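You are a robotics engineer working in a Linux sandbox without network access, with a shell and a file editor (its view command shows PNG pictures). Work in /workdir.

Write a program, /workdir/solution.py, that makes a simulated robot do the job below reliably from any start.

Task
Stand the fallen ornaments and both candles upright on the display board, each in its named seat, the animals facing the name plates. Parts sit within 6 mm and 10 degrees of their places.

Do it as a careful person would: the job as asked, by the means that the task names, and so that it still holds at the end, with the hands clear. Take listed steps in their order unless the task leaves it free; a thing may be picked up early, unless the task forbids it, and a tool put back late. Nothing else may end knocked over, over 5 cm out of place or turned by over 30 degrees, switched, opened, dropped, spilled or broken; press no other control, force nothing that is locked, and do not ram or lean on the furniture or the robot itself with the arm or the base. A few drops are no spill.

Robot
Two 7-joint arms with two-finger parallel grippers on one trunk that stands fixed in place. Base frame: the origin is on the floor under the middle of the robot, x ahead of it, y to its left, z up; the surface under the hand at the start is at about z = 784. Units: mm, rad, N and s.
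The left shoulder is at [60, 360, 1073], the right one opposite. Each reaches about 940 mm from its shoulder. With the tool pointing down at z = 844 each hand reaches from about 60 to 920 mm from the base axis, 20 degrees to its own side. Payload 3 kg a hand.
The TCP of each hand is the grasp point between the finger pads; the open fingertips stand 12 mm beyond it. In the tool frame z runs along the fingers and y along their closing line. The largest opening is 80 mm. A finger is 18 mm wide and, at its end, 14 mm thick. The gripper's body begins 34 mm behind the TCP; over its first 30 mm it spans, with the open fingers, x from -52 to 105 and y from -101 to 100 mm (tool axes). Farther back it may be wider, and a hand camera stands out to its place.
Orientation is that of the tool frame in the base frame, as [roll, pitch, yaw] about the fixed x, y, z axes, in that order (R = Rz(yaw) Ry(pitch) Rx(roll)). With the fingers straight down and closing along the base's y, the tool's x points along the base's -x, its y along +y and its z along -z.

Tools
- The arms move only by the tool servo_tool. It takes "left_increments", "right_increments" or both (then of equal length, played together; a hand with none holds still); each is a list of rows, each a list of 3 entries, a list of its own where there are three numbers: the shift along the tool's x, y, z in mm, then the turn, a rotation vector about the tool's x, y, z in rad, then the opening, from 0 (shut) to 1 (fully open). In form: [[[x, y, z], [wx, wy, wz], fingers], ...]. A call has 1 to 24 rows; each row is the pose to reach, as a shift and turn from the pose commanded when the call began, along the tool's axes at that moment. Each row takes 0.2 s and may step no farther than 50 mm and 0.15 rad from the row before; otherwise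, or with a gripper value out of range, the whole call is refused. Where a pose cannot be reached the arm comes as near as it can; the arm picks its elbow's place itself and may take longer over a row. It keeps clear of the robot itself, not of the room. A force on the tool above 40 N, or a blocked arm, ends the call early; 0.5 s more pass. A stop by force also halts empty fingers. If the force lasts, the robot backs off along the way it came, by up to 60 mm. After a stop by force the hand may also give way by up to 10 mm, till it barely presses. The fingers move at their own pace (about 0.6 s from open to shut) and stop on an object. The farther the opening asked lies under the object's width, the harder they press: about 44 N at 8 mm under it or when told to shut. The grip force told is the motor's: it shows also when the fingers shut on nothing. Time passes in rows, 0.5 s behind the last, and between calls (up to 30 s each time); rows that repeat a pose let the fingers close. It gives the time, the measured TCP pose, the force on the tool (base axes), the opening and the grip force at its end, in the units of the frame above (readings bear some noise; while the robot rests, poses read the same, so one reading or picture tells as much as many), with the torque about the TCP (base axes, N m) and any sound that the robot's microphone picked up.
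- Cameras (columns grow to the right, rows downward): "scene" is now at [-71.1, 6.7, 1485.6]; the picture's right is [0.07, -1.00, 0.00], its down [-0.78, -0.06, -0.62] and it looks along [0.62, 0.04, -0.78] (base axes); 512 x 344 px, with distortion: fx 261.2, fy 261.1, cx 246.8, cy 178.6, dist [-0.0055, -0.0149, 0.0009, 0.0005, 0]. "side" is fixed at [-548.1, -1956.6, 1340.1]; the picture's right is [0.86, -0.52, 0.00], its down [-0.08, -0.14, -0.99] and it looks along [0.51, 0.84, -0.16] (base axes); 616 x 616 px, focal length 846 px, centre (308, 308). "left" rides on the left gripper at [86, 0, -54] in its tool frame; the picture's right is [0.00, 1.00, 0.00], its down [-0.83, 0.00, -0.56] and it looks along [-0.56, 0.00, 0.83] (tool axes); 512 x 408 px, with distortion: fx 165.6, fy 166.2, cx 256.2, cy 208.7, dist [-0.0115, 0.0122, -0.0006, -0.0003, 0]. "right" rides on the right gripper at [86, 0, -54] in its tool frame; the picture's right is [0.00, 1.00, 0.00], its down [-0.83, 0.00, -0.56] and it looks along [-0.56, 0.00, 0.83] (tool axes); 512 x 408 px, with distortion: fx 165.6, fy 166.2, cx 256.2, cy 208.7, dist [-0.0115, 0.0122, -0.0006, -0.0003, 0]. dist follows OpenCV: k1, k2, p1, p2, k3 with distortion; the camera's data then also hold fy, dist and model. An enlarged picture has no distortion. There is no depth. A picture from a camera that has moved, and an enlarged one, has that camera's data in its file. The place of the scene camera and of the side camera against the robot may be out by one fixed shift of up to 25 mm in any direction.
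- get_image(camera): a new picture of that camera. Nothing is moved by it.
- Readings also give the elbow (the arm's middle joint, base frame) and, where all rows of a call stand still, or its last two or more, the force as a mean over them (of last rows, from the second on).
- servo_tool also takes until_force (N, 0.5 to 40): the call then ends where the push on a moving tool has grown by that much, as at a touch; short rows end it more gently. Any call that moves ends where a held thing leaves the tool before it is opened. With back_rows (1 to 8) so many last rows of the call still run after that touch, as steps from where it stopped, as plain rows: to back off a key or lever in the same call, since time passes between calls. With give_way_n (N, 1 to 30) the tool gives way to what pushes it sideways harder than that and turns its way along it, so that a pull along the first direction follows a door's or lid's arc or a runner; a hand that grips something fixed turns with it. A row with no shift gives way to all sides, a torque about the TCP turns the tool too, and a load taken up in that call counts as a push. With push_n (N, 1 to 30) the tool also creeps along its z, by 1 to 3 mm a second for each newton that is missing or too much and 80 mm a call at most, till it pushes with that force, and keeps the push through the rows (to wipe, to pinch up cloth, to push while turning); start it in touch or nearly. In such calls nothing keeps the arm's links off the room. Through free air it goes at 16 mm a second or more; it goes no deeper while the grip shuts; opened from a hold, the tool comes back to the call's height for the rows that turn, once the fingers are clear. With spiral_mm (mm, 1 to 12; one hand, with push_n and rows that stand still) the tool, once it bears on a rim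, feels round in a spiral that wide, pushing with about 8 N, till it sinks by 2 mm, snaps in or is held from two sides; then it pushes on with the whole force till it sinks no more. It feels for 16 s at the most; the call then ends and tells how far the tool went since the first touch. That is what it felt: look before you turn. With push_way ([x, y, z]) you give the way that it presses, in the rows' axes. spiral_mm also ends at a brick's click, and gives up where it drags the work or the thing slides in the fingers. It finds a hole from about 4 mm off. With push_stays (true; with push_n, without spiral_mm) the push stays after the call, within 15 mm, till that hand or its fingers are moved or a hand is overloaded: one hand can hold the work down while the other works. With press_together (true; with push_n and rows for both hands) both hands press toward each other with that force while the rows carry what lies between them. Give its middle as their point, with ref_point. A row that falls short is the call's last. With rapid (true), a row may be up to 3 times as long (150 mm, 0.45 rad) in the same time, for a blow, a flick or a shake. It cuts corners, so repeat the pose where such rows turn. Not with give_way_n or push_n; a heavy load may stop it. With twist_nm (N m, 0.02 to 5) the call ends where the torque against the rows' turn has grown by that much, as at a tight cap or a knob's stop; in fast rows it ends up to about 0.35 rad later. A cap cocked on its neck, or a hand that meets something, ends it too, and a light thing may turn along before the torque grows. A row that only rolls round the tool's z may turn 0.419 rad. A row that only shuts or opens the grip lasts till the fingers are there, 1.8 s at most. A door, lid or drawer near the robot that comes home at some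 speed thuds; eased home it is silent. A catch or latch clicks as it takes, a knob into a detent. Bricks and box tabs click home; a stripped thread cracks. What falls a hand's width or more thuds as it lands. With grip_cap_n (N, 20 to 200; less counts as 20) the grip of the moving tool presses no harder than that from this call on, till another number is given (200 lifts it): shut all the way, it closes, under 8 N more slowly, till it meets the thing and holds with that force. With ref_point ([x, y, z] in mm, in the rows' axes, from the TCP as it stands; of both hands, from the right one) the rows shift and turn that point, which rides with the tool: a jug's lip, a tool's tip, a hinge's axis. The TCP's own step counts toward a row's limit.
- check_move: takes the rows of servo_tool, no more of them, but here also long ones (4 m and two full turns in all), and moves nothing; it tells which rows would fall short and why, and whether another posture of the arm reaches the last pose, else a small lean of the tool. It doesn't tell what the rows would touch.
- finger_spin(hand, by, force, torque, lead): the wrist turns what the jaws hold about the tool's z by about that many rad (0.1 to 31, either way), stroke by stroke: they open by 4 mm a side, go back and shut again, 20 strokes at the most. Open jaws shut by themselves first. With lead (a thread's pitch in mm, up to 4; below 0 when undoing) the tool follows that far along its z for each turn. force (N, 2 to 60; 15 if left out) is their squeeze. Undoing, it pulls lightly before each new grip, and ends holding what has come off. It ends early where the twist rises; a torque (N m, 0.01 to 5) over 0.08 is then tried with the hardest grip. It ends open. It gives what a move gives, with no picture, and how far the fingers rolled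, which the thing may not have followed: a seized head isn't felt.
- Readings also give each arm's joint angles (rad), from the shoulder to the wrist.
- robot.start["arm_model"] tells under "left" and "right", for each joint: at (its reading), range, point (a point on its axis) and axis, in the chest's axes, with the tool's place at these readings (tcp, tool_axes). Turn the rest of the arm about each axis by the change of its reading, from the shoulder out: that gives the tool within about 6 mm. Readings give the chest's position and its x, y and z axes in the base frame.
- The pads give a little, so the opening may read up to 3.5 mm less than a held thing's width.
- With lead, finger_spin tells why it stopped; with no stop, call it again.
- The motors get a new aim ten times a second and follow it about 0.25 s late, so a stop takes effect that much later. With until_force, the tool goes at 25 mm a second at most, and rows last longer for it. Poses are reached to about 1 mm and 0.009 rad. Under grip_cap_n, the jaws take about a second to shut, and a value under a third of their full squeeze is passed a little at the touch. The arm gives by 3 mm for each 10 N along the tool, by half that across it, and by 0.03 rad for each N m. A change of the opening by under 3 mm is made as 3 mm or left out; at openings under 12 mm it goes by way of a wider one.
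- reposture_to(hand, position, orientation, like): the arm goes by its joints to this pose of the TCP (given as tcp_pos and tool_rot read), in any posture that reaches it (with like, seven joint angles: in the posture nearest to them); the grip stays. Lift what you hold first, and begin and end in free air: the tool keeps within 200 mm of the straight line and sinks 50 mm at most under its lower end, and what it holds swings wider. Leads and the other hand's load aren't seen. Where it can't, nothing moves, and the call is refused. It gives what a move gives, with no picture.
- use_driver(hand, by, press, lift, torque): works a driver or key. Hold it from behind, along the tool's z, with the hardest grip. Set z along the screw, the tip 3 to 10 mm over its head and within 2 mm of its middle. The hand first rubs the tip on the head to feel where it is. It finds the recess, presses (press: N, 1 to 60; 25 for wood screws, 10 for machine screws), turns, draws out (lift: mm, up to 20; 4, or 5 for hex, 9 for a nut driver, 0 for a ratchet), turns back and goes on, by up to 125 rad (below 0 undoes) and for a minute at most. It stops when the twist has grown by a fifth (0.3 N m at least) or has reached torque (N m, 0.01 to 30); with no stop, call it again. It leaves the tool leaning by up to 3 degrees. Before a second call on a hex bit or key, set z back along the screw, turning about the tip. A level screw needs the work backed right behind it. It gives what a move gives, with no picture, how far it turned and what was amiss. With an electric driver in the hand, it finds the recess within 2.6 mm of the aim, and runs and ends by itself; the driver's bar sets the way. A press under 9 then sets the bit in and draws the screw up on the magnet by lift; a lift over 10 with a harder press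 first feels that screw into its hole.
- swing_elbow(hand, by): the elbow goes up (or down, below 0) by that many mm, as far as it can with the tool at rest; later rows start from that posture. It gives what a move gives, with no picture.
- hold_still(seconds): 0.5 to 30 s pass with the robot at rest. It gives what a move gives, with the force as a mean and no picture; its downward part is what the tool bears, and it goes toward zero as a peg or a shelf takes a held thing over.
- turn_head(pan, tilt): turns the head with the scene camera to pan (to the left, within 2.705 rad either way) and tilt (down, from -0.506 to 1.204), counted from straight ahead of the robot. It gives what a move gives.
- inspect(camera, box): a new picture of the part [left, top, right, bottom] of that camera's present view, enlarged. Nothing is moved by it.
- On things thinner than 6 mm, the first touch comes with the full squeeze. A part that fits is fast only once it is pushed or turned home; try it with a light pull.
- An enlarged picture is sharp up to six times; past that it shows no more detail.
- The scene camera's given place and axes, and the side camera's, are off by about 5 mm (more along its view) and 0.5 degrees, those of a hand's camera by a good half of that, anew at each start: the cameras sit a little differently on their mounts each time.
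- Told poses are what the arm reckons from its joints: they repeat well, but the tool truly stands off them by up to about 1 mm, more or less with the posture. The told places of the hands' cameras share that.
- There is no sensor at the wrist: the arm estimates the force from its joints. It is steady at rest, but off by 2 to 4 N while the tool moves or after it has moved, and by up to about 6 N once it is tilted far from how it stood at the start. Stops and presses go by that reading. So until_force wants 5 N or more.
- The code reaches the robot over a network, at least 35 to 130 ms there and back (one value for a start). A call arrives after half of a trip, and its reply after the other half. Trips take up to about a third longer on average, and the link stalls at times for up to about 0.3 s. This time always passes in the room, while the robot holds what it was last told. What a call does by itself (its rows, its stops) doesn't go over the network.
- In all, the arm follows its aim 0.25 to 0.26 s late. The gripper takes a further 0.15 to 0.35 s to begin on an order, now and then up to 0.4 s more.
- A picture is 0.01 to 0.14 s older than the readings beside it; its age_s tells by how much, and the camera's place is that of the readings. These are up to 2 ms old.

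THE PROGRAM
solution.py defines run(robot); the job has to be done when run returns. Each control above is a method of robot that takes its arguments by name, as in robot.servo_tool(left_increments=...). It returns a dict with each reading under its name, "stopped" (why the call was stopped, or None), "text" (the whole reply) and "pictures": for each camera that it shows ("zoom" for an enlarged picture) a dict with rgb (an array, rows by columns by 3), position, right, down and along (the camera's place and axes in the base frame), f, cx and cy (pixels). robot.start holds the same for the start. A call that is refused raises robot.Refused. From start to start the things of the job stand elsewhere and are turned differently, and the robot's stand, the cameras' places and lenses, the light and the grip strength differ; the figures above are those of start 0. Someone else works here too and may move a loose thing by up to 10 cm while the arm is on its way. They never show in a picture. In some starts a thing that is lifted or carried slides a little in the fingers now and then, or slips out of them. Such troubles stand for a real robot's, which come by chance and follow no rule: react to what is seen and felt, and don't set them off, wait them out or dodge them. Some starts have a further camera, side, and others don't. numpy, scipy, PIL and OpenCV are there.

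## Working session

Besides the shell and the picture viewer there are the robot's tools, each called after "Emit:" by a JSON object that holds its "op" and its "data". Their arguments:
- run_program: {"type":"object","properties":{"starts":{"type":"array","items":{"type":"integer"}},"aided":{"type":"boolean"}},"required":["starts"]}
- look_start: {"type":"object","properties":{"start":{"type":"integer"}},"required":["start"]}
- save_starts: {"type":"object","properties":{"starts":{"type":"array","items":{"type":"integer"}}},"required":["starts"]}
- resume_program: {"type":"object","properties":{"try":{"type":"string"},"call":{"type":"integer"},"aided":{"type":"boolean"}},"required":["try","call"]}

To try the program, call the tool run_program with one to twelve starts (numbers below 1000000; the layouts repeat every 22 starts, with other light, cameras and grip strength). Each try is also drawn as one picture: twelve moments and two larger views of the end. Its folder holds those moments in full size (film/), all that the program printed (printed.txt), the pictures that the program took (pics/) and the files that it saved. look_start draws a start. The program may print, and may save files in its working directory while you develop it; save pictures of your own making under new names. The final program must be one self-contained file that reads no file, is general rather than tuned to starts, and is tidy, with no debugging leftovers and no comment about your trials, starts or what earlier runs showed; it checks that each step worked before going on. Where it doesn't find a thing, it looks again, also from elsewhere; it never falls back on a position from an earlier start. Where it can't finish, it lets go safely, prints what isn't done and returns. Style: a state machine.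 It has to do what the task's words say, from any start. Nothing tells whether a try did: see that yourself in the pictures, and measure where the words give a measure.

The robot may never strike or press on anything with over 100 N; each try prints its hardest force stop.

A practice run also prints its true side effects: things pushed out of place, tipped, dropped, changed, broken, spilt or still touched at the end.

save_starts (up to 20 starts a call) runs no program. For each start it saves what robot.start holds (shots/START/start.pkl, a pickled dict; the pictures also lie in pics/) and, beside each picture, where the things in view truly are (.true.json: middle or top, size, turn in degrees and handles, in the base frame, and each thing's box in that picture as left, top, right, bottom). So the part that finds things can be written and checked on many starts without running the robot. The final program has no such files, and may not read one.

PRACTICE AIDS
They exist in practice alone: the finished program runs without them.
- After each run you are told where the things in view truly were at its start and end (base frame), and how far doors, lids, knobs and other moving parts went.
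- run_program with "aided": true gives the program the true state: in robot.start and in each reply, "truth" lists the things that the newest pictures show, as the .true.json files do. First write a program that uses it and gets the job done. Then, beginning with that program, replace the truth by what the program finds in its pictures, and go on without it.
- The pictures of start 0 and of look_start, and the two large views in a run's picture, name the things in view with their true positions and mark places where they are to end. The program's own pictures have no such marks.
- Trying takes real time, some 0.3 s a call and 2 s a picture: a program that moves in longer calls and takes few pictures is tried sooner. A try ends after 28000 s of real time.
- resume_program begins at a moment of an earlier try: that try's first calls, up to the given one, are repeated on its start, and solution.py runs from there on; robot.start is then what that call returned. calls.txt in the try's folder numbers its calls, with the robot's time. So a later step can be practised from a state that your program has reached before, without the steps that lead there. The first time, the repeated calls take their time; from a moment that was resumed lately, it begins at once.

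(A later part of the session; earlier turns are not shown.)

```bash
cd /workdir; python3 - <<'EOF'
s=open('/workdir/dev/playlib.py').read()
s=s.replace("""        o=plan_onward(r.hand,t,r.grasp,r.purpose,r.place); s=say(r)""","""        o=onward(c,r,t); s=say(r)""")
s=s.replace("def play(n,","""def onward(c,r,t):
    if r.purpose not in('lay','clear'): return plan_onward(r.hand,t,r.grasp,r.purpose,r.place)
    h=r.hand; keep=t.pose; c.robot.set(h.name,r.goal,r.joints[-1]); c.readings.update(c.robot.r); h.load,h.grasp=t,r.grasp; t.pose=None
    o=plan_onward(h,t,r.grasp,r.purpose,r.place)
    h.load=h.grasp=None; t.pose=keep; c.robot.set(h.name,h.arm.outline(h.home[None])[0][0],h.home); c.readings.update(c.robot.r); return o
def play(n,""")
open('/workdir/dev/playlib.py','w').write(s)
EOF
(cat dev/playlib.py; echo "for n in map(int,sys.argv[1:]): play(n); sys.stdout.flush()") > dev/play.py
cat > dev/bench_body.py <<'EOF'
def trial(seed):
    g=np.random.default_rng(seed); n=int(g.integers(22)); c,F=layout(n)
    small=c.things[:7]; k=int(g.integers(1,7)); order=[small[i] for i in g.permutation(7)]
    for t in order[:k]:
        t.seat=c.free_seats(t)[0]; t.pose=t.seat.poses(c.board)[0]
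    t=order[k]; sh=t.shape; c.things[-1].pose=shifted(c.things[-1].pose,(-12,-50,0))
    others=np.vstack(c.screens(t)); want=g.choice([3,3,10,25])
    for _ in range(5000):
        rest=sh.rests[g.integers(len(sh.rests))]
        if sh.folds==1 and g.random()<.2: rest=turn(X,g.choice([-1,1])*g.uniform(115,165))
        xy=(g.uniform(-90,150),g.uniform(-230,310)); onb=abs(xy[0])<65
        f=c.board@sh.resting(turn(Z,g.uniform(0,360))@rest,(*xy,0 if onb else -17 if xy[0]<100 else -13)); b=move_balls(f,sh.balls)
        gap=ball_gaps(b[None],others)[0]
        if 0<gap<want and (onb or Obstacles([(c.board,*BOARD_BOX)],[NOTHING]).ball_gap(b[None])[0]>0): break
    t.pose=f
    for o in order[k+1:]: o.setbacks=99
    j=Job(c.robot); j.cell=c; steps=[]; t0=time.time()
    for _ in range(10):
        if all(o.seat for o in order[:k+1]): break
        for u,p in j.agenda():
            if u.name=='pot' and p not in(SHIFT,CLEAR): continue
            r=plan_pick(c,u,p)
            if r: break
        else: break
        if not r: break
        o=onward(c,r,u); u.picks[r.purpose]+=1; steps.append(f"{u.name}:{r.purpose}{'*'*r.grasp.rough}")
        if r.purpose=='pass': o=plan_seating(r.hand.other,u,o.takes.grasp)
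        u.made_way=u.seat is not None; u.pose,u.seat=o.place,o.seat
    ok=all(o.seat for o in order[:k+1])
    print(seed,'OK  ' if ok else 'FAIL',n,t.name,np.round(xy),f'tilt {math.degrees(math.acos(np.clip(f[2,2],-1,1))):.0f} gap {gap:.0f}',' '.join(steps),f'{time.time()-t0:.0f}s'); sys.stdout.flush()
if ',' in sys.argv[1]:
    for s in sys.argv[1].split(','): s and trial(int(s))
else:
    for s in range(int(sys.argv[1]),int(sys.argv[2])): trial(s)
EOF
cat dev/playlib.py dev/bench_body.py > /tmp/bench.py
(timeout 560 tools/run.sh /tmp/bench.py 0 50 > /tmp/b0.txt 2>&1 &) ; timeout 560 tools/run.sh /tmp/bench.py 50 100 > /tmp/b1.txt 2>&1; cat /tmp/b0.txt /tmp/b1.txt | cut -c1-200
```

```text
0 OK   18 candle [ 116. -212.] tilt 88 gap 1 pot:clear candle:stand candle:seat 17s
1 OK   10 lion [ 57. 265.] tilt 88 gap 17 lion:pass 8s
2 OK   18 tiger [  55. -169.] tilt 124 gap 8 tiger:pass 9s
3 OK   17 panda [ 46. 267.] tilt 0 gap 2 panda:seat 2s
4 OK   15 candle [-20.  -6.] tilt 88 gap 0 candle:pass 22s
5 OK   14 tiger [  64. -172.] tilt 88 gap 5 tiger:pass 8s
6 FAIL 9 panda [-24. 253.] tilt 88 gap 0 panda:lay panda:shift* panda:clear panda:lay panda:lay panda:lay panda:lay panda:shift* panda:shift* panda:clear 29s
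7 OK   20 lion [52. 97.] tilt 88 gap 0 lion:clear* lion:pass 12s
8 OK   15 spray [  20. -157.] tilt 0 gap 9 spray:seat 1s
9 OK   9 panda [ 63. -56.] tilt 113 gap 1 candle:clear panda:lay panda:pass candle:seat 21s
10 OK   17 panda [-54.  17.] tilt 0 gap 10 panda:stand panda:stand panda:pass 26s
11 OK   2 tiger [-49.  30.] tilt 88 gap 1 tiger:pass 7s
12 OK   13 tiger [ 55. -10.] tilt 113 gap 2 tiger:pass 7s
13 OK   19 rhino [89. 68.] tilt 40 gap 20 rhino:seat 3s
14 OK   3 tiger [19. 79.] tilt 0 gap 1 tiger:clear* tiger:seat 12s
15 OK   20 candle [-42. -89.] tilt 88 gap 1 candle:pass 7s
16 OK   11 candle [-56. 244.] tilt 180 gap 9 candle:pass 8s
17 OK   16 spray [  62. -160.] tilt 90 gap 0 lion:clear tiger:clear spray:stand spray:seat lion:seat tiger:seat 18s
18 OK   19 panda [  5. 242.] tilt 88 gap 7 panda:pass 4s
19 OK   12 tiger [15. -9.] tilt 174 gap 0 tiger:clear* tiger:pass 9s
20 OK   19 candle [-32. 245.] tilt 180 gap 0 candle:pass 5s
21 OK   6 lion [-45. 161.] tilt 0 gap 5 lion:clear* lion:seat 10s
22 OK   16 candle [114. -51.] tilt 88 gap 2 candle:seat 2s
23 OK   0 panda [-14.  89.] tilt 174 gap 1 panda:lay panda:shift* panda:clear panda:pass 14s
24 OK   8 candle [-56. 165.] tilt 88 gap 3 candle:stand candle:seat 7s
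25 FAIL 11 panda [130. -39.] tilt 88 gap 2 panda:lay panda:shift* panda:clear panda:lay panda:lay panda:lay panda:lay panda:shift* panda:shift* panda:clear 30s
26 OK   18 lion [-49.  69.] tilt 113 gap 18 candle:clear lion:pass candle:seat 15s
27 OK   0 candle [-32.  68.] tilt 180 gap 2 candle:pass 5s
28 OK   14 lion [ -36. -141.] tilt 88 gap 3 lion:pass 7s
29 OK   20 candle [ 90. -89.] tilt 0 gap 1 candle:seat 3s
50 OK   17 rhino [ 115. -187.] tilt 132 gap 2 rhino:shift* rhino:clear* rhino:pass 16s
51 OK   8 tiger [ 100. -147.] tilt 88 gap 22 tiger:pass 7s
52 OK   21 rhino [ 27. 226.] tilt 40 gap 1 rhino:seat 1s
53 OK   16 spray [ -37. -162.] tilt 90 gap 2 tiger:clear spray:stand spray:seat tiger:seat 9s
54 OK   6 spray [ -60. -140.] tilt 90 gap 3 spray:stand spray:seat 3s
55 OK   21 candle [ 122. -204.] tilt 88 gap 2 candle:seat 2s
56 OK   8 rhino [ 95. 175.] tilt 0 gap 3 rhino:seat 1s
57 OK   1 tiger [-75.  49.] tilt 40 gap 1 tiger:seat 1s
58 OK   11 lion [106. -53.] tilt 88 gap 0 lion:pass 10s
59 OK   17 spray [ -86. -195.] tilt 0 gap 1 spray:seat 1s
60 OK   3 tiger [  30. -229.] tilt 130 gap 21 tiger:pass 6s
61 OK   9 candle [ 105. -160.] tilt 0 gap 1 candle:seat 3s
62 OK   9 tiger [-54.  82.] tilt 113 gap 1 tiger:clear* tiger:pass 12s
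63 OK   10 candle [  96. -211.] tilt 0 gap 1 candle:seat 5s
64 OK   11 rhino [ 128. -195.] tilt 88 gap 1 pot:clear rhino:pass 11s
65 OK   3 rhino [ 147. -206.] tilt 88 gap 5 pot:clear rhino:pass 10s
66 OK   20 spray [  90. -106.] tilt 0 gap 17 spray:seat 1s
67 OK   17 spray [-49.  69.] tilt 90 gap 4 spray:stand spray:seat 3s
68 OK   10 spray [-59.  54.] tilt 90 gap 4 spray:stand spray:seat 3s
69 OK   1 rhino [-52. 146.] tilt 125 gap 7 rhino:pass 4s
70 OK   14 candle [63. 88.] tilt 0 gap 9 candle:seat 3s
71 OK   20 panda [-61. 164.] tilt 88 gap 1 panda:pass 11s
72 OK   20 lion [-41. -40.] tilt 174 gap 4 lion:clear* lion:pass 12s
73 OK   18 rhino [-39. 300.] tilt 40 gap 1 rhino:pass 6s
74 OK   4 candle [ 62. 229.] tilt 180 gap 1 candle:pass 8s
75 OK   14 lion [ 107. -193.] tilt 88 gap 8 pot:clear lion:pass 8s
76 OK   12 rhino [ 45. 292.] tilt 0 gap 19 rhino:seat 1s
77 OK   1 candle [ 23. 249.] tilt 0 gap 1 candle:seat 2s
78 OK   16 tiger [ 49. 134.] tilt 88 gap 3 tiger:pass 10s
79 OK   2 lion [-45. 176.] tilt 0 gap 6 lion:clear* lion:seat 11s
80 FAIL 19 lion [ 93. 132.] tilt 174 gap 2 pot:clear 6s
81 FAIL 1 panda [101. 301.] tilt 131 gap 2  1s
82 OK   15 lion [-57.  96.] tilt 153 gap 7 rhino:clear lion:pass rhino:seat 9s
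83 OK   16 tiger [-33.  51.] tilt 0 gap 0 tiger:seat 1s
84 OK   14 spray [ 54. 230.] tilt 90 gap 2 panda:clear spray:stand spray:seat panda:stand panda:stand panda:pass 33s
85 OK   15 lion [-39.  54.] tilt 146 gap 8 lion:clear* lion:pass 9s
86 OK   21 tiger [140. 106.] tilt 88 gap 10 tiger:pass 7s
87 OK   13 candle [ 54. 299.] tilt 0 gap 0 spray:clear* candle:seat spray:seat 12s
88 OK   11 panda [ -53. -163.] tilt 88 gap 6 panda:pass 5s
89 OK   18 candle [-47.  37.] tilt 180 gap 9 candle:pass 4s
90 OK   14 candle [141. 288.] tilt 0 gap 4 candle:seat 3s
91 OK   16 candle [-22. 252.] tilt 180 gap 3 candle:pass 5s
92 OK   9 tiger [-55. -63.] tilt 88 gap 2 tiger:pass 6s
93 OK   21 candle [-44. 274.] tilt 88 gap 12 candle:clear* candle:seat 10s
94 OK   0 candle [-27.  75.] tilt 0 gap 1 candle:seat 2s
95 OK   9 rhino [  17. -186.] tilt 113 gap 2 rhino:pass 5s
96 OK   18 candle [-57.  20.] tilt 180 gap 22 candle:pass 4s
97 OK   3 tiger [ 23. 165.] tilt 0 gap 7 tiger:clear* tiger:seat 8s
98 OK   7 panda [ -57. -138.] tilt 174 gap 1 lion:clear panda:lay panda:shift* panda:clear panda:pass lion:seat 19s
99 OK   21 rhino [ 41. -11.] tilt 40 gap 6 rhino:seat 1s
```

```bash
cd /workdir; PYTHONPATH=tools python3 - <<'EOF'
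from sub import *
sub('src/60_cell.py','''    def room_wanted(self, things):
        """Balls where these things lie and over their free seats."""
        over_seats = np.array([(*(seat.centre + Z * 30), 35) for''','''    def room_wanted(self, things, height=30, radius=35):
        """Balls where these things lie, and one at this height over each of their free seats."""
        over_seats = np.array([(*(seat.centre + Z * height), radius) for''')
sub('src/90_job.py','''np.vstack([NOTHING, *(other.balls for other in due)]))[0] / FINGER_ROOM''','''self.cell.room_wanted(due, 110, 70))[0] / FINGER_ROOM''')
sub('src/70_plans.py','FINGER_ROOM, POT_ROOM, AMPLE_POT_ROOM = 30.0,','FINGER_ROOM, POT_ROOM, AMPLE_POT_ROOM = 25.0,')
sub('dev/bench_body.py','''        else: break
        if not r: break
''','''        else: r=None
        if not r:
            rest=[o for o in order[k+1:] if not o.seat]
            if not rest: break
            for o in rest:
                o.setbacks=0; s=c.free_seats(o)[0]; P=s.poses(c.board)[0]
                if ball_gaps(move_balls(P,o.shape.balls)[None],np.vstack(c.screens(o)))[0]>2: o.seat,o.pose=s,P
            steps.append('[others]'); continue
''')
sub('dev/bench_body.py','for _ in range(10):\n        if all','for _ in range(14):\n        if all')
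EOF
cat dev/playlib.py dev/bench_body.py > /tmp/bench.py
(timeout 570 tools/run.sh /tmp/bench.py 6,25,80,81,10,84,23,98,9,17,26,53,82,30,31,32,33,34,35,36,37,38,39,40,41,42,43,44,45,46,47,48,49 > /tmp/b0.txt 2>&1 &) ; timeout 570 tools/run.sh /tmp/bench.py 100 170 > /tmp/b1.txt 2>&1; cat /tmp/b0.txt /tmp/b1.txt | awk 'NF>12 || /FAIL/' | cut -c1-220; cat /tmp/b0.txt /tmp/b1.txt | wc -l
```

```text
6 OK   9 panda [-24. 253.] tilt 88 gap 0 panda:lay panda:shift* panda:clear spray:clear panda:pass spray:stand spray:seat 42s
25 OK   11 panda [130. -39.] tilt 88 gap 2 panda:lay panda:shift* panda:clear spray:clear panda:pass spray:stand spray:seat 36s
80 OK   19 lion [ 93. 132.] tilt 174 gap 2 candle:clear pot:clear tiger:clear candle:seat candle:clear candle:seat tiger:seat tiger:clear tiger:seat [others] lion:pass 54s
81 OK   1 panda [101. 301.] tilt 131 gap 2 [others] panda:lay panda:shift panda:clear spray:clear panda:pass 19s
10 OK   17 panda [-54.  17.] tilt 0 gap 10 panda:stand panda:stand panda:pass 25s
84 OK   14 spray [ 54. 230.] tilt 90 gap 2 panda:clear spray:stand spray:seat panda:stand panda:stand panda:pass 16s
23 OK   0 panda [-14.  89.] tilt 174 gap 1 panda:lay panda:shift* panda:clear panda:pass 11s
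98 OK   7 panda [ -57. -138.] tilt 174 gap 1 lion:clear panda:lay panda:shift* panda:clear panda:pass lion:seat 13s
9 OK   9 panda [ 63. -56.] tilt 113 gap 1 candle:clear panda:lay panda:pass candle:seat 15s
17 OK   16 spray [  62. -160.] tilt 90 gap 0 lion:clear pot:clear tiger:clear spray:stand spray:seat lion:seat tiger:seat 21s
26 OK   18 lion [-49.  69.] tilt 113 gap 18 candle:clear lion:pass candle:seat 12s
53 OK   16 spray [ -37. -162.] tilt 90 gap 2 tiger:clear spray:stand spray:seat tiger:seat 8s
82 OK   15 lion [-57.  96.] tilt 153 gap 7 rhino:clear lion:pass rhino:seat 12s
30 OK   2 panda [ 65. 257.] tilt 40 gap 1 panda:stand panda:stand panda:lay panda:shift panda:clear panda:pass 15s
31 OK   12 panda [  55. -104.] tilt 0 gap 0 panda:stand panda:stand panda:pass 13s
32 FAIL 19 spray [101. 261.] tilt 90 gap 0 [others] 1s
33 OK   19 rhino [  9. 160.] tilt 0 gap 1 rhino:stand rhino:seat 3s
35 OK   2 rhino [115. 210.] tilt 140 gap 1 rhino:clear* rhino:lay rhino:pass 15s
36 OK   8 spray [ 39. 243.] tilt 90 gap 1 spray:stand spray:seat 2s
37 OK   3 tiger [  56. -173.] tilt 88 gap 4 tiger:pass 10s
39 FAIL 21 panda [95. 46.] tilt 174 gap 18 [others] spray:clear spray:stand spray:seat spray:clear spray:stand spray:seat 16s
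40 OK   12 lion [ 101. -137.] tilt 113 gap 19 lion:lay lion:pass 10s
41 OK   14 candle [  94. -145.] tilt 180 gap 20 candle:pass 4s
42 OK   1 tiger [  46. -155.] tilt 0 gap 3 tiger:seat 1s
43 OK   11 rhino [-27.  -3.] tilt 88 gap 3 rhino:clear* rhino:pass 14s
44 FAIL 14 panda [100. 259.] tilt 132 gap 4 spray:clear spray:stand spray:seat spray:clear spray:stand spray:seat [others] 13s
45 OK   20 candle [ 15. -28.] tilt 88 gap 8 candle:pass 16s
46 OK   11 lion [  48. -145.] tilt 113 gap 8 lion:pass 6s
48 OK   2 spray [ -65. -184.] tilt 90 gap 11 spray:stand spray:seat 3s
49 OK   0 lion [  10. -149.] tilt 88 gap 6 lion:pass 8s
41 OK   14 candle [  94. -145.] tilt 180 gap 20 candle:pass 7s
42 OK   1 tiger [  46. -155.] tilt 0 gap 3 tiger:seat 1s
43 OK   11 rhino [-27.  -3.] tilt 88 gap 3 rhino:clear* rhino:pass 21s
44 FAIL 14 panda [100. 259.] tilt 132 gap 4  1s
45 OK   20 candle [ 15. -28.] tilt 88 gap 8 candle:pass 7s
46 OK   11 lion [  48. -145.] tilt 113 gap 8 lion:pass 7s
48 OK   2 spray [ -65. -184.] tilt 90 gap 11 spray:stand spray:seat 4s
49 OK   0 lion [  10. -149.] tilt 88 gap 6 lion:pass 10s
100 OK   16 candle [  8. -20.] tilt 0 gap 11 candle:seat 5s
101 OK   6 spray [ 145. -204.] tilt 0 gap 14 spray:seat 3s
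102 OK   9 lion [  5. 262.] tilt 88 gap 0 lion:clear* lion:pass 19s
103 OK   12 panda [-6. 98.] tilt 88 gap 8 panda:clear* panda:pass 21s
104 OK   15 rhino [-52.  58.] tilt 159 gap 1 rhino:lay rhino:shift* rhino:clear* candle:clear rhino:lay rhino:lay rhino:pass candle:seat 47s
107 OK   2 panda [-45.  87.] tilt 88 gap 3 panda:lay panda:shift* panda:clear spray:clear panda:pass spray:stand spray:seat 29s
110 OK   13 rhino [64.  6.] tilt 140 gap 3 candle:clear rhino:clear* rhino:lay rhino:pass candle:seat 23s
111 OK   10 lion [81. 22.] tilt 165 gap 2 pot:clear [others] lion:pass 7s
113 OK   6 tiger [  29. -138.] tilt 113 gap 10 tiger:pass 5s
114 OK   3 spray [ 109. -186.] tilt 90 gap 0 spray:pass 7s
118 OK   8 lion [ 62. 104.] tilt 160 gap 3 rhino:clear lion:pass rhino:seat 7s
119 OK   9 rhino [ -58. -107.] tilt 40 gap 2 rhino:stand rhino:seat 5s
121 OK   5 spray [ 17. -21.] tilt 90 gap 17 spray:stand spray:seat 3s
124 OK   19 tiger [  4. -73.] tilt 88 gap 3 tiger:clear* tiger:pass 12s
125 OK   9 candle [ 54. 278.] tilt 180 gap 1 candle:pass 4s
126 OK   6 lion [ 136. -204.] tilt 126 gap 2 pot:clear lion:pass 8s
127 OK   11 lion [103.  86.] tilt 113 gap 0 pot:clear [others] lion:pass 9s
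128 OK   15 lion [ -23. -145.] tilt 174 gap 3 lion:pass 3s
129 OK   12 tiger [130. 183.] tilt 113 gap 0 pot:clear [others] tiger:pass 9s
130 OK   15 tiger [ 52. -45.] tilt 118 gap 1 tiger:pass 8s
131 OK   10 tiger [ 55. 109.] tilt 113 gap 7 tiger:pass 5s
132 OK   18 tiger [  20. -180.] tilt 88 gap 9 tiger:pass 4s
133 OK   11 spray [ 136. -196.] tilt 90 gap 9 pot:clear spray:stand spray:seat 10s
136 OK   21 lion [ 60. 157.] tilt 174 gap 2 lion:clear* lion:pass 7s
139 OK   9 tiger [ 146. -179.] tilt 0 gap 25 tiger:seat 3s
141 FAIL 8 tiger [ 18. 244.] tilt 174 gap 2 pot:clear spray:clear spray:seat spray:clear spray:seat lion:clear lion:seat lion:clear lion:seat [others] 54s
142 OK   0 lion [ 38. 172.] tilt 88 gap 1 lion:clear* lion:pass 9s
144 OK   6 spray [ -61. -142.] tilt 0 gap 2 spray:seat 1s
145 OK   11 panda [-25. 186.] tilt 40 gap 1 panda:stand panda:stand panda:lay panda:shift panda:pass 31s
146 OK   19 candle [  0. -85.] tilt 180 gap 1 candle:pass 5s
148 OK   2 tiger [120. -54.] tilt 174 gap 5 pot:clear [others] tiger:shift* tiger:clear* tiger:pass 17s
149 OK   6 rhino [  95. -181.] tilt 0 gap 6 rhino:seat 2s
150 OK   11 candle [ 45. 237.] tilt 88 gap 10 candle:pass 9s
151 OK   16 lion [52. -1.] tilt 162 gap 9 candle:clear lion:pass candle:seat 12s
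152 OK   15 lion [  64. -129.] tilt 88 gap 0 lion:pass 8s
155 OK   2 tiger [ 36. 171.] tilt 40 gap 7 tiger:seat 1s
158 OK   9 lion [ 44. -97.] tilt 88 gap 0 lion:pass 5s
159 OK   19 candle [ 46. 165.] tilt 180 gap 3 candle:pass 4s
160 OK   1 tiger [-62.  96.] tilt 88 gap 1 candle:clear tiger:clear* tiger:pass candle:seat 19s
163 OK   9 rhino [ 103. -208.] tilt 88 gap 2 pot:clear rhino:pass 9s
165 OK   12 lion [  38. -162.] tilt 0 gap 0 lion:seat 1s
109
```

```bash
cd /workdir; (cat dev/playlib.py; sed -n '1,/t.pose=f$/p' dev/bench_body.py; cat <<'EOF'
    return c,t,order,k
ims=[]
for s in (32,39,44,141):
    c,t,order,k=trial(s)
    im=np.full((500,500,3),255,np.uint8); P=lambda p:(int(250-(p[1]-t.centre[1])*1.6),int(250-(p[0]-t.centre[0])*1.6))
    cv2.rectangle(im,P(apply(c.board,(65,340,0))),P(apply(c.board,(-65,-340,0))),(150,180,220),-1)
    for b in c.screens(t):
        for x in b: cv2.circle(im,P(x),int(x[3]*1.6),(120,120,120),1)
    for x in t.balls: cv2.circle(im,P(x),int(x[3]*1.6),(0,0,255),1)
    ims.append(im)
    for o in order[k+1:]:
        if o.name!='spray' or t.name!='panda': o.pose=None
    grasps,frames,ways,costs=pick_options(c,t,True); obs=pick_obstacles(c,t)
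    cl=np.array([clearance(obs,ways[k:k+1],g.opening)[0] for k,g in enumerate(grasps)])
    print(s,t.name,len(grasps),np.isfinite(costs).sum(),[ (o.name,bool(o.seat)) for o in c.placed()])
    for k in np.argsort(-cl)[:3]:
        g=grasps[k]; print('  ',g.rough,round(cl[k],1),costs[k].round(1),apply(g.tool,(0,0,12)).round(),g.tool[:3,2].round(1),g.tool[:3,1].round(1),round(g.width),six(ways[k,-1]).round())
    for p in (LAY,SHIFT,CLEAR): r=plan_pick(c,t,p); print('  ',p,r and say(r))
cv2.imwrite('/workdir/viz/m.png',np.hstack(ims))
EOF
) > /tmp/e17.py; tools/run.sh /tmp/e17.py | cut -c1-230
```

```text
32 spray 130 0 [('rhino', True), ('spray', False), ('pot', False)]
   False -0.2 inf [ 0.  5. 72.] [ 0.   1.  -0.2] [-1.  0.  0.] 36 [620. 356. 812. 180. -10.  91.]
   False -0.2 inf [ 0.  5. 72.] [ 0.   1.  -0.2] [1. 0. 0.] 36 [620. 356. 812. 180.  10. -89.]
   False -0.2 inf [ 0.  5. 71.] [ 0.   0.9 -0.3] [1. 0. 0.] 36 [620. 355. 812. 180.  20. -89.]
   ('lay',) None
   ('shift',) None
   ('clear',) None
39 panda 28 0 [('panda', False), ('rhino', True), ('lion', True), ('spray', False), ('candle', True), ('tiger', True), ('pot', False)]
   False -2.9 inf [-0. -1. 39.] [-0.  -0.3  1. ] [-0.   1.   0.3] 34 [ 609.   99.  808. -165.   -6.   62.]
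   False -2.9 inf [-0. -1. 39.] [-0.  -0.3  1. ] [ 0.  -1.  -0.3] 34 [ 609.   99.  808.  165.    6. -118.]
   False -4.5 inf [-2.  0. 39.] [-0.3  0.   0.9] [0. 1. 0.] 34 [608. 102. 808. 180.  14.  62.]
   ('lay',) None
   ('shift',) None
   ('clear',) None
44 panda 67 0 [('panda', False), ('spray', True), ('pot', False)]
   False -3.9 inf [-15.  12.  28.] [0.2 0.9 0.3] [ 0.   0.3 -0.9] 52 [613. 294. 814. 158.  -9.  78.]
   False -3.9 inf [-15.  12.  28.] [0.2 0.9 0.3] [-0.  -0.3  0.9] 52 [ 613.  294.  814. -158.    9. -102.]
   False -5.3 inf [-16.   8.  27.] [0.2 0.9 0.3] [-0.  -0.3  0.9] 52 [ 611.  293.  817. -158.    9. -102.]
   ('lay',) None
   ('shift',) None
   ('clear',) None
141 tiger 17 0 [('panda', True), ('rhino', True), ('lion', True), ('spray', True), ('candle', True), ('tiger', False), ('pot', False)]
   True -11.0 inf [54.  0. 46.] [-0.9  0.   0.5] [ 0. -1.  0.] 29 [ 480.  306.  824. -180.  -54.    3.]
   True -11.0 inf [57.  0. 44.] [-0.9  0.   0.5] [ 0. -1.  0.] 29 [ 477.  306.  826. -180.  -54.    3.]
   True -12.0 inf [58.  0. 45.] [-0.6  0.   0.8] [ 0. -1.  0.] 29 [ 479.  306.  827. -180.  -34.    3.]
   ('lay',) None
   ('shift',) None
   ('clear',) None
```

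View /workdir/viz/m.png

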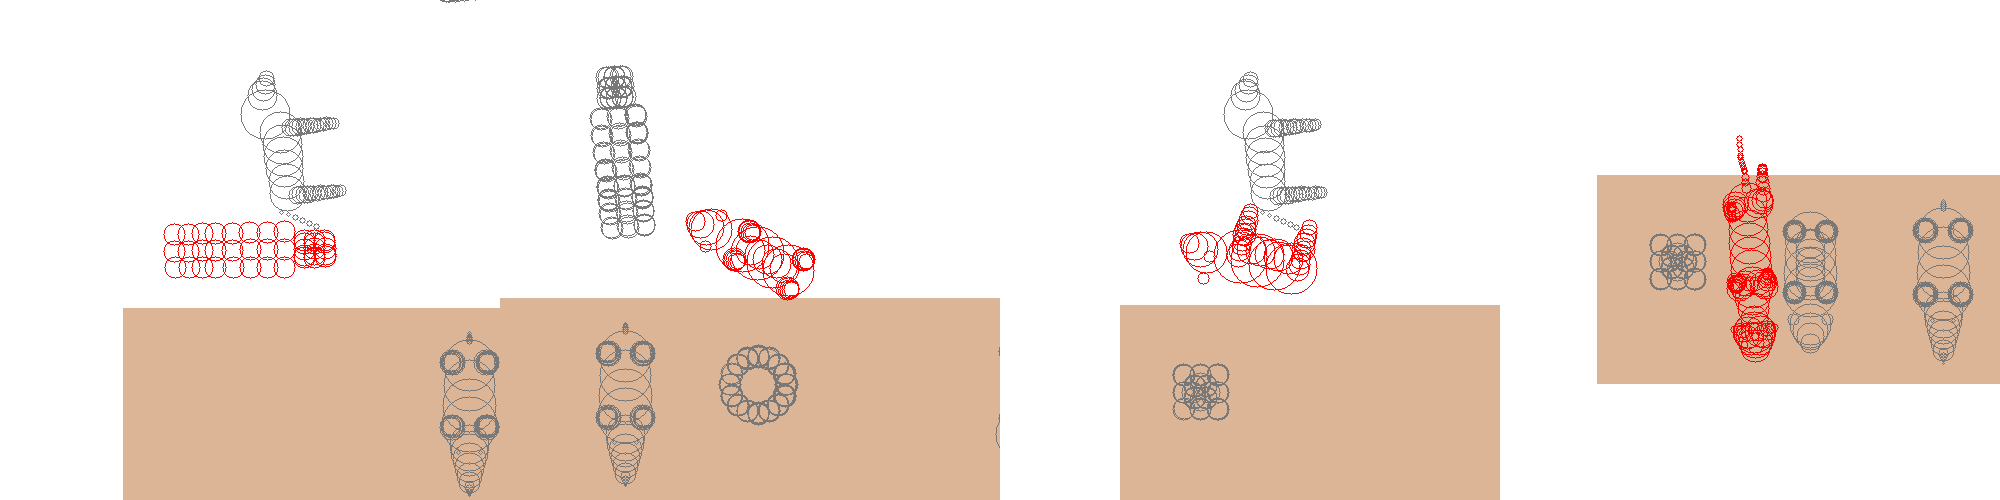

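```bash
cd /workdir; PYTHONPATH=tools python3 - <<'EOF'
from sub import *
between('src/35_shapes.py','def head_grips(','def pot_grips','''def limb_grips(head, *legs):
    """By the head, by a leg or across two legs. The head is at (x, z); a leg is at (x, y), and has its twin at -y."""
    closings = [turn(Y, pitch) @ Z for pitch in (-40, -20, 0, 20, 40)] + [turn(X, roll) @ Z for roll in (-60, -30, 30, 60, 90)]
    grips = [((head[0], 0, head[1]), closing, abs(closing[1])) for closing in closings]
    grips += [((x, 0, 9), Y, 2) for x, _ in legs] + [((x, side * y, 10), X, 3) for x, y in legs for side in (1, -1)]
    return [(point, closing, ALL_ROUND[::2], cost) for point, closing, cost in grips]


''')
sub('src/35_shapes.py','head_grips(31, 45)','limb_grips((31, 45), (21, 8.6), (-21, 8.6))')
sub('src/35_shapes.py','head_grips(39, 40)','limb_grips((39, 40), (19, 10), (-19, 10))')
sub('src/35_shapes.py','head_grips(44, 32)','limb_grips((44, 32), (20, 11), (-20, 11))')
sub('src/35_shapes.py','head_grips(62, 41)','limb_grips((62, 41), (30, 10))')
sub('src/35_shapes.py','''for z in (46, 60) for skew in (-25, 25, 45)], folds=4),''','''for z in (46, 60) for skew in (-25, 25, 45)]
        + [((0, 9, z), X, range(70, 111, 10), 2) for z in (34, 46, 60)], folds=4),''')
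sub('src/80_skills.py','least = 0.6 * thing.shape.least_width if grasp.rough','least = 0.55 * min(thing.shape.least_width, grasp.width) if grasp.rough')
sub('src/40_hand.py','self.width < 0.5 * self.load.shape.least_width','self.width < 0.5 * min(self.load.shape.least_width, self.grasp.width)')
EOF
cat > /tmp/e18.py <<'EOF'
for n in ('lion','panda','rhino','tiger','spray'):
    sh=SHAPES[n]; t0=time.time(); G=[g for g in sh.grasps if g.rough]; print(n,len(sh.grasps),len(G),round(time.time()-t0,1))
    C=collections.defaultdict(list)
    for g in G:
        p=apply(g.tool,(0,0,FINGERTIP))
        if n=='spray' and abs(g.tool[0,1])>.99 or n!='spray' and g.tool[2,3]<25 and g.cost>=2: C[tuple(np.abs(g.tool[:3,1]).round(1).tolist()),round(g.tool[0,3]/15)].append((round(g.width),tuple(g.tool[:3,2].round(1).tolist()),p.round().tolist()))
    for k,v in C.items(): print('   ',k,len(v),sorted({x[0] for x in v}),sorted({x[1] for x in v})[::2],v[0][2],v[-1][2])
EOF
tools/run.sh /tmp/e18.py | cut -c1-260;  tools/run.sh /tmp/e17.py | cut -c1-200 | grep -v "^   [FT]"
```

```text
lion 2055 420 2.4
    ((0.0, 1.0, 0.0), 1) 29 [27, 28] [(-1.0, 0.0, -0.2), (-0.9, 0.0, 0.5), (-0.3, 0.0, 0.9), (0.3, 0.0, 0.9)] [9.0, 0.0, 7.0] [25.0, 0.0, 13.0]
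    ((0.0, 1.0, 0.0), 2) 17 [27, 28] [(-1.0, 0.0, -0.2), (-0.9, 0.0, 0.5), (-0.3, 0.0, 0.9)] [12.0, 0.0, 7.0] [19.0, 0.0, 14.0]
    ((0.0, 1.0, 0.0), -1) 32 [27, 28] [(-0.6, 0.0, 0.8), (-0.0, 0.0, 1.0), (0.6, 0.0, 0.8), (0.9, 0.0, 0.5), (1.0, 0.0, 0.2)] [-29.0, 0.0, 19.0] [-10.0, 0.0, 3.0]
    ((0.0, 1.0, 0.0), -2) 28 [27, 28] [(0.3, 0.0, -0.9), (0.6, 0.0, -0.8), (0.9, 0.0, -0.5), (1.0, 0.0, -0.2)] [-19.0, 0.0, 14.0] [-19.0, 0.0, 4.0]
panda 2281 589 2.1
    ((0.0, 1.0, 0.0), 1) 36 [33, 34, 35] [(-1.0, 0.0, 0.2), (-0.6, 0.0, 0.8), (-0.0, 0.0, 1.0), (0.6, 0.0, 0.8)] [7.0, 0.0, 11.0] [23.0, 0.0, 13.0]
    ((0.0, 1.0, 0.0), 2) 6 [33, 34] [(-1.0, 0.0, 0.2), (-0.6, 0.0, 0.8)] [14.0, 0.0, 10.0] [15.0, 0.0, 13.0]
    ((0.0, 1.0, 0.0), -1) 48 [33, 34, 35] [(-0.6, 0.0, 0.8), (-0.0, 0.0, 1.0), (0.3, 0.0, 0.9), (0.6, 0.0, 0.8), (0.9, 0.0, 0.5), (1.0, 0.0, 0.2)] [-27.0, 0.0, 19.0] [-17.0, 0.0, 4.0]
    ((0.0, 1.0, 0.0), -2) 12 [33, 34, 35] [(0.6, 0.0, -0.8), (0.9, 0.0, -0.5), (1.0, 0.0, -0.2)] [-15.0, 0.0, 13.0] [-15.0, 0.0, 5.0]
rhino 2172 495 2.4
    ((0.0, 1.0, 0.0), 2) 8 [36, 37] [(-1.0, 0.0, 0.2), (-0.6, 0.0, 0.8)] [15.0, 0.0, 10.0] [16.0, 0.0, 13.0]
    ((0.0, 1.0, 0.0), 1) 30 [36, 37, 38] [(-0.9, 0.0, 0.5), (-0.3, 0.0, 0.9), (0.3, 0.0, 0.9)] [9.0, 0.0, 15.0] [24.0, 0.0, 13.0]
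    ((0.0, 1.0, 0.0), -1) 36 [36, 37, 38] [(-0.6, 0.0, 0.8), (-0.0, 0.0, 1.0), (0.6, 0.0, 0.8), (0.9, 0.0, 0.5), (1.0, 0.0, 0.2)] [-28.0, 0.0, 19.0] [-9.0, 0.0, 3.0]
    ((0.0, 1.0, 0.0), -2) 20 [36, 37, 38] [(0.6, 0.0, -0.8), (0.9, 0.0, -0.5), (1.0, 0.0, -0.2)] [-16.0, 0.0, 13.0] [-16.0, 0.0, 5.0]
tiger 2123 555 2.4
    ((0.0, 1.0, 0.0), 2) 36 [29, 30, 31] [(-1.0, 0.0, 0.2), (-0.6, 0.0, 0.8), (-0.0, 0.0, 1.0), (0.6, 0.0, 0.8)] [18.0, -0.0, 11.0] [34.0, -0.0, 13.0]
spray 411 255 0.3
    ((1.0, 0.0, 0.0), 0) 75 [35, 36] [(0.0, 0.9, -0.3), (0.0, 1.0, -0.2), (0.0, 1.0, 0.2)] [0.0, 14.0, 32.0] [0.0, 14.0, 62.0]
32 spray 148 0 [('rhino', True), ('spray', False), ('pot', False)]
   ('lay',) None
   ('shift',) None
   ('clear',) None
39 panda 97 13 [('panda', False), ('rhino', True), ('lion', True), ('spray', False), ('candle', True), ('tiger', True), ('pot', False)]
   ('lay',) None
   ('shift',) None
   ('clear',) l clear(rough) c6.8 at[15.  0. 21.] dir[-0.3  0.   0.9] lean160/14 w34
44 panda 67 0 [('panda', False), ('spray', True), ('pot', False)]
   ('lay',) None
   ('shift',) None
   ('clear',) None
141 tiger 49 0 [('panda', True), ('rhino', True), ('lion', True), ('spray', True), ('candle', True), ('tiger', False), ('pot', False)]
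   ('lay',) None
   ('shift',) None
   ('clear',) None
```

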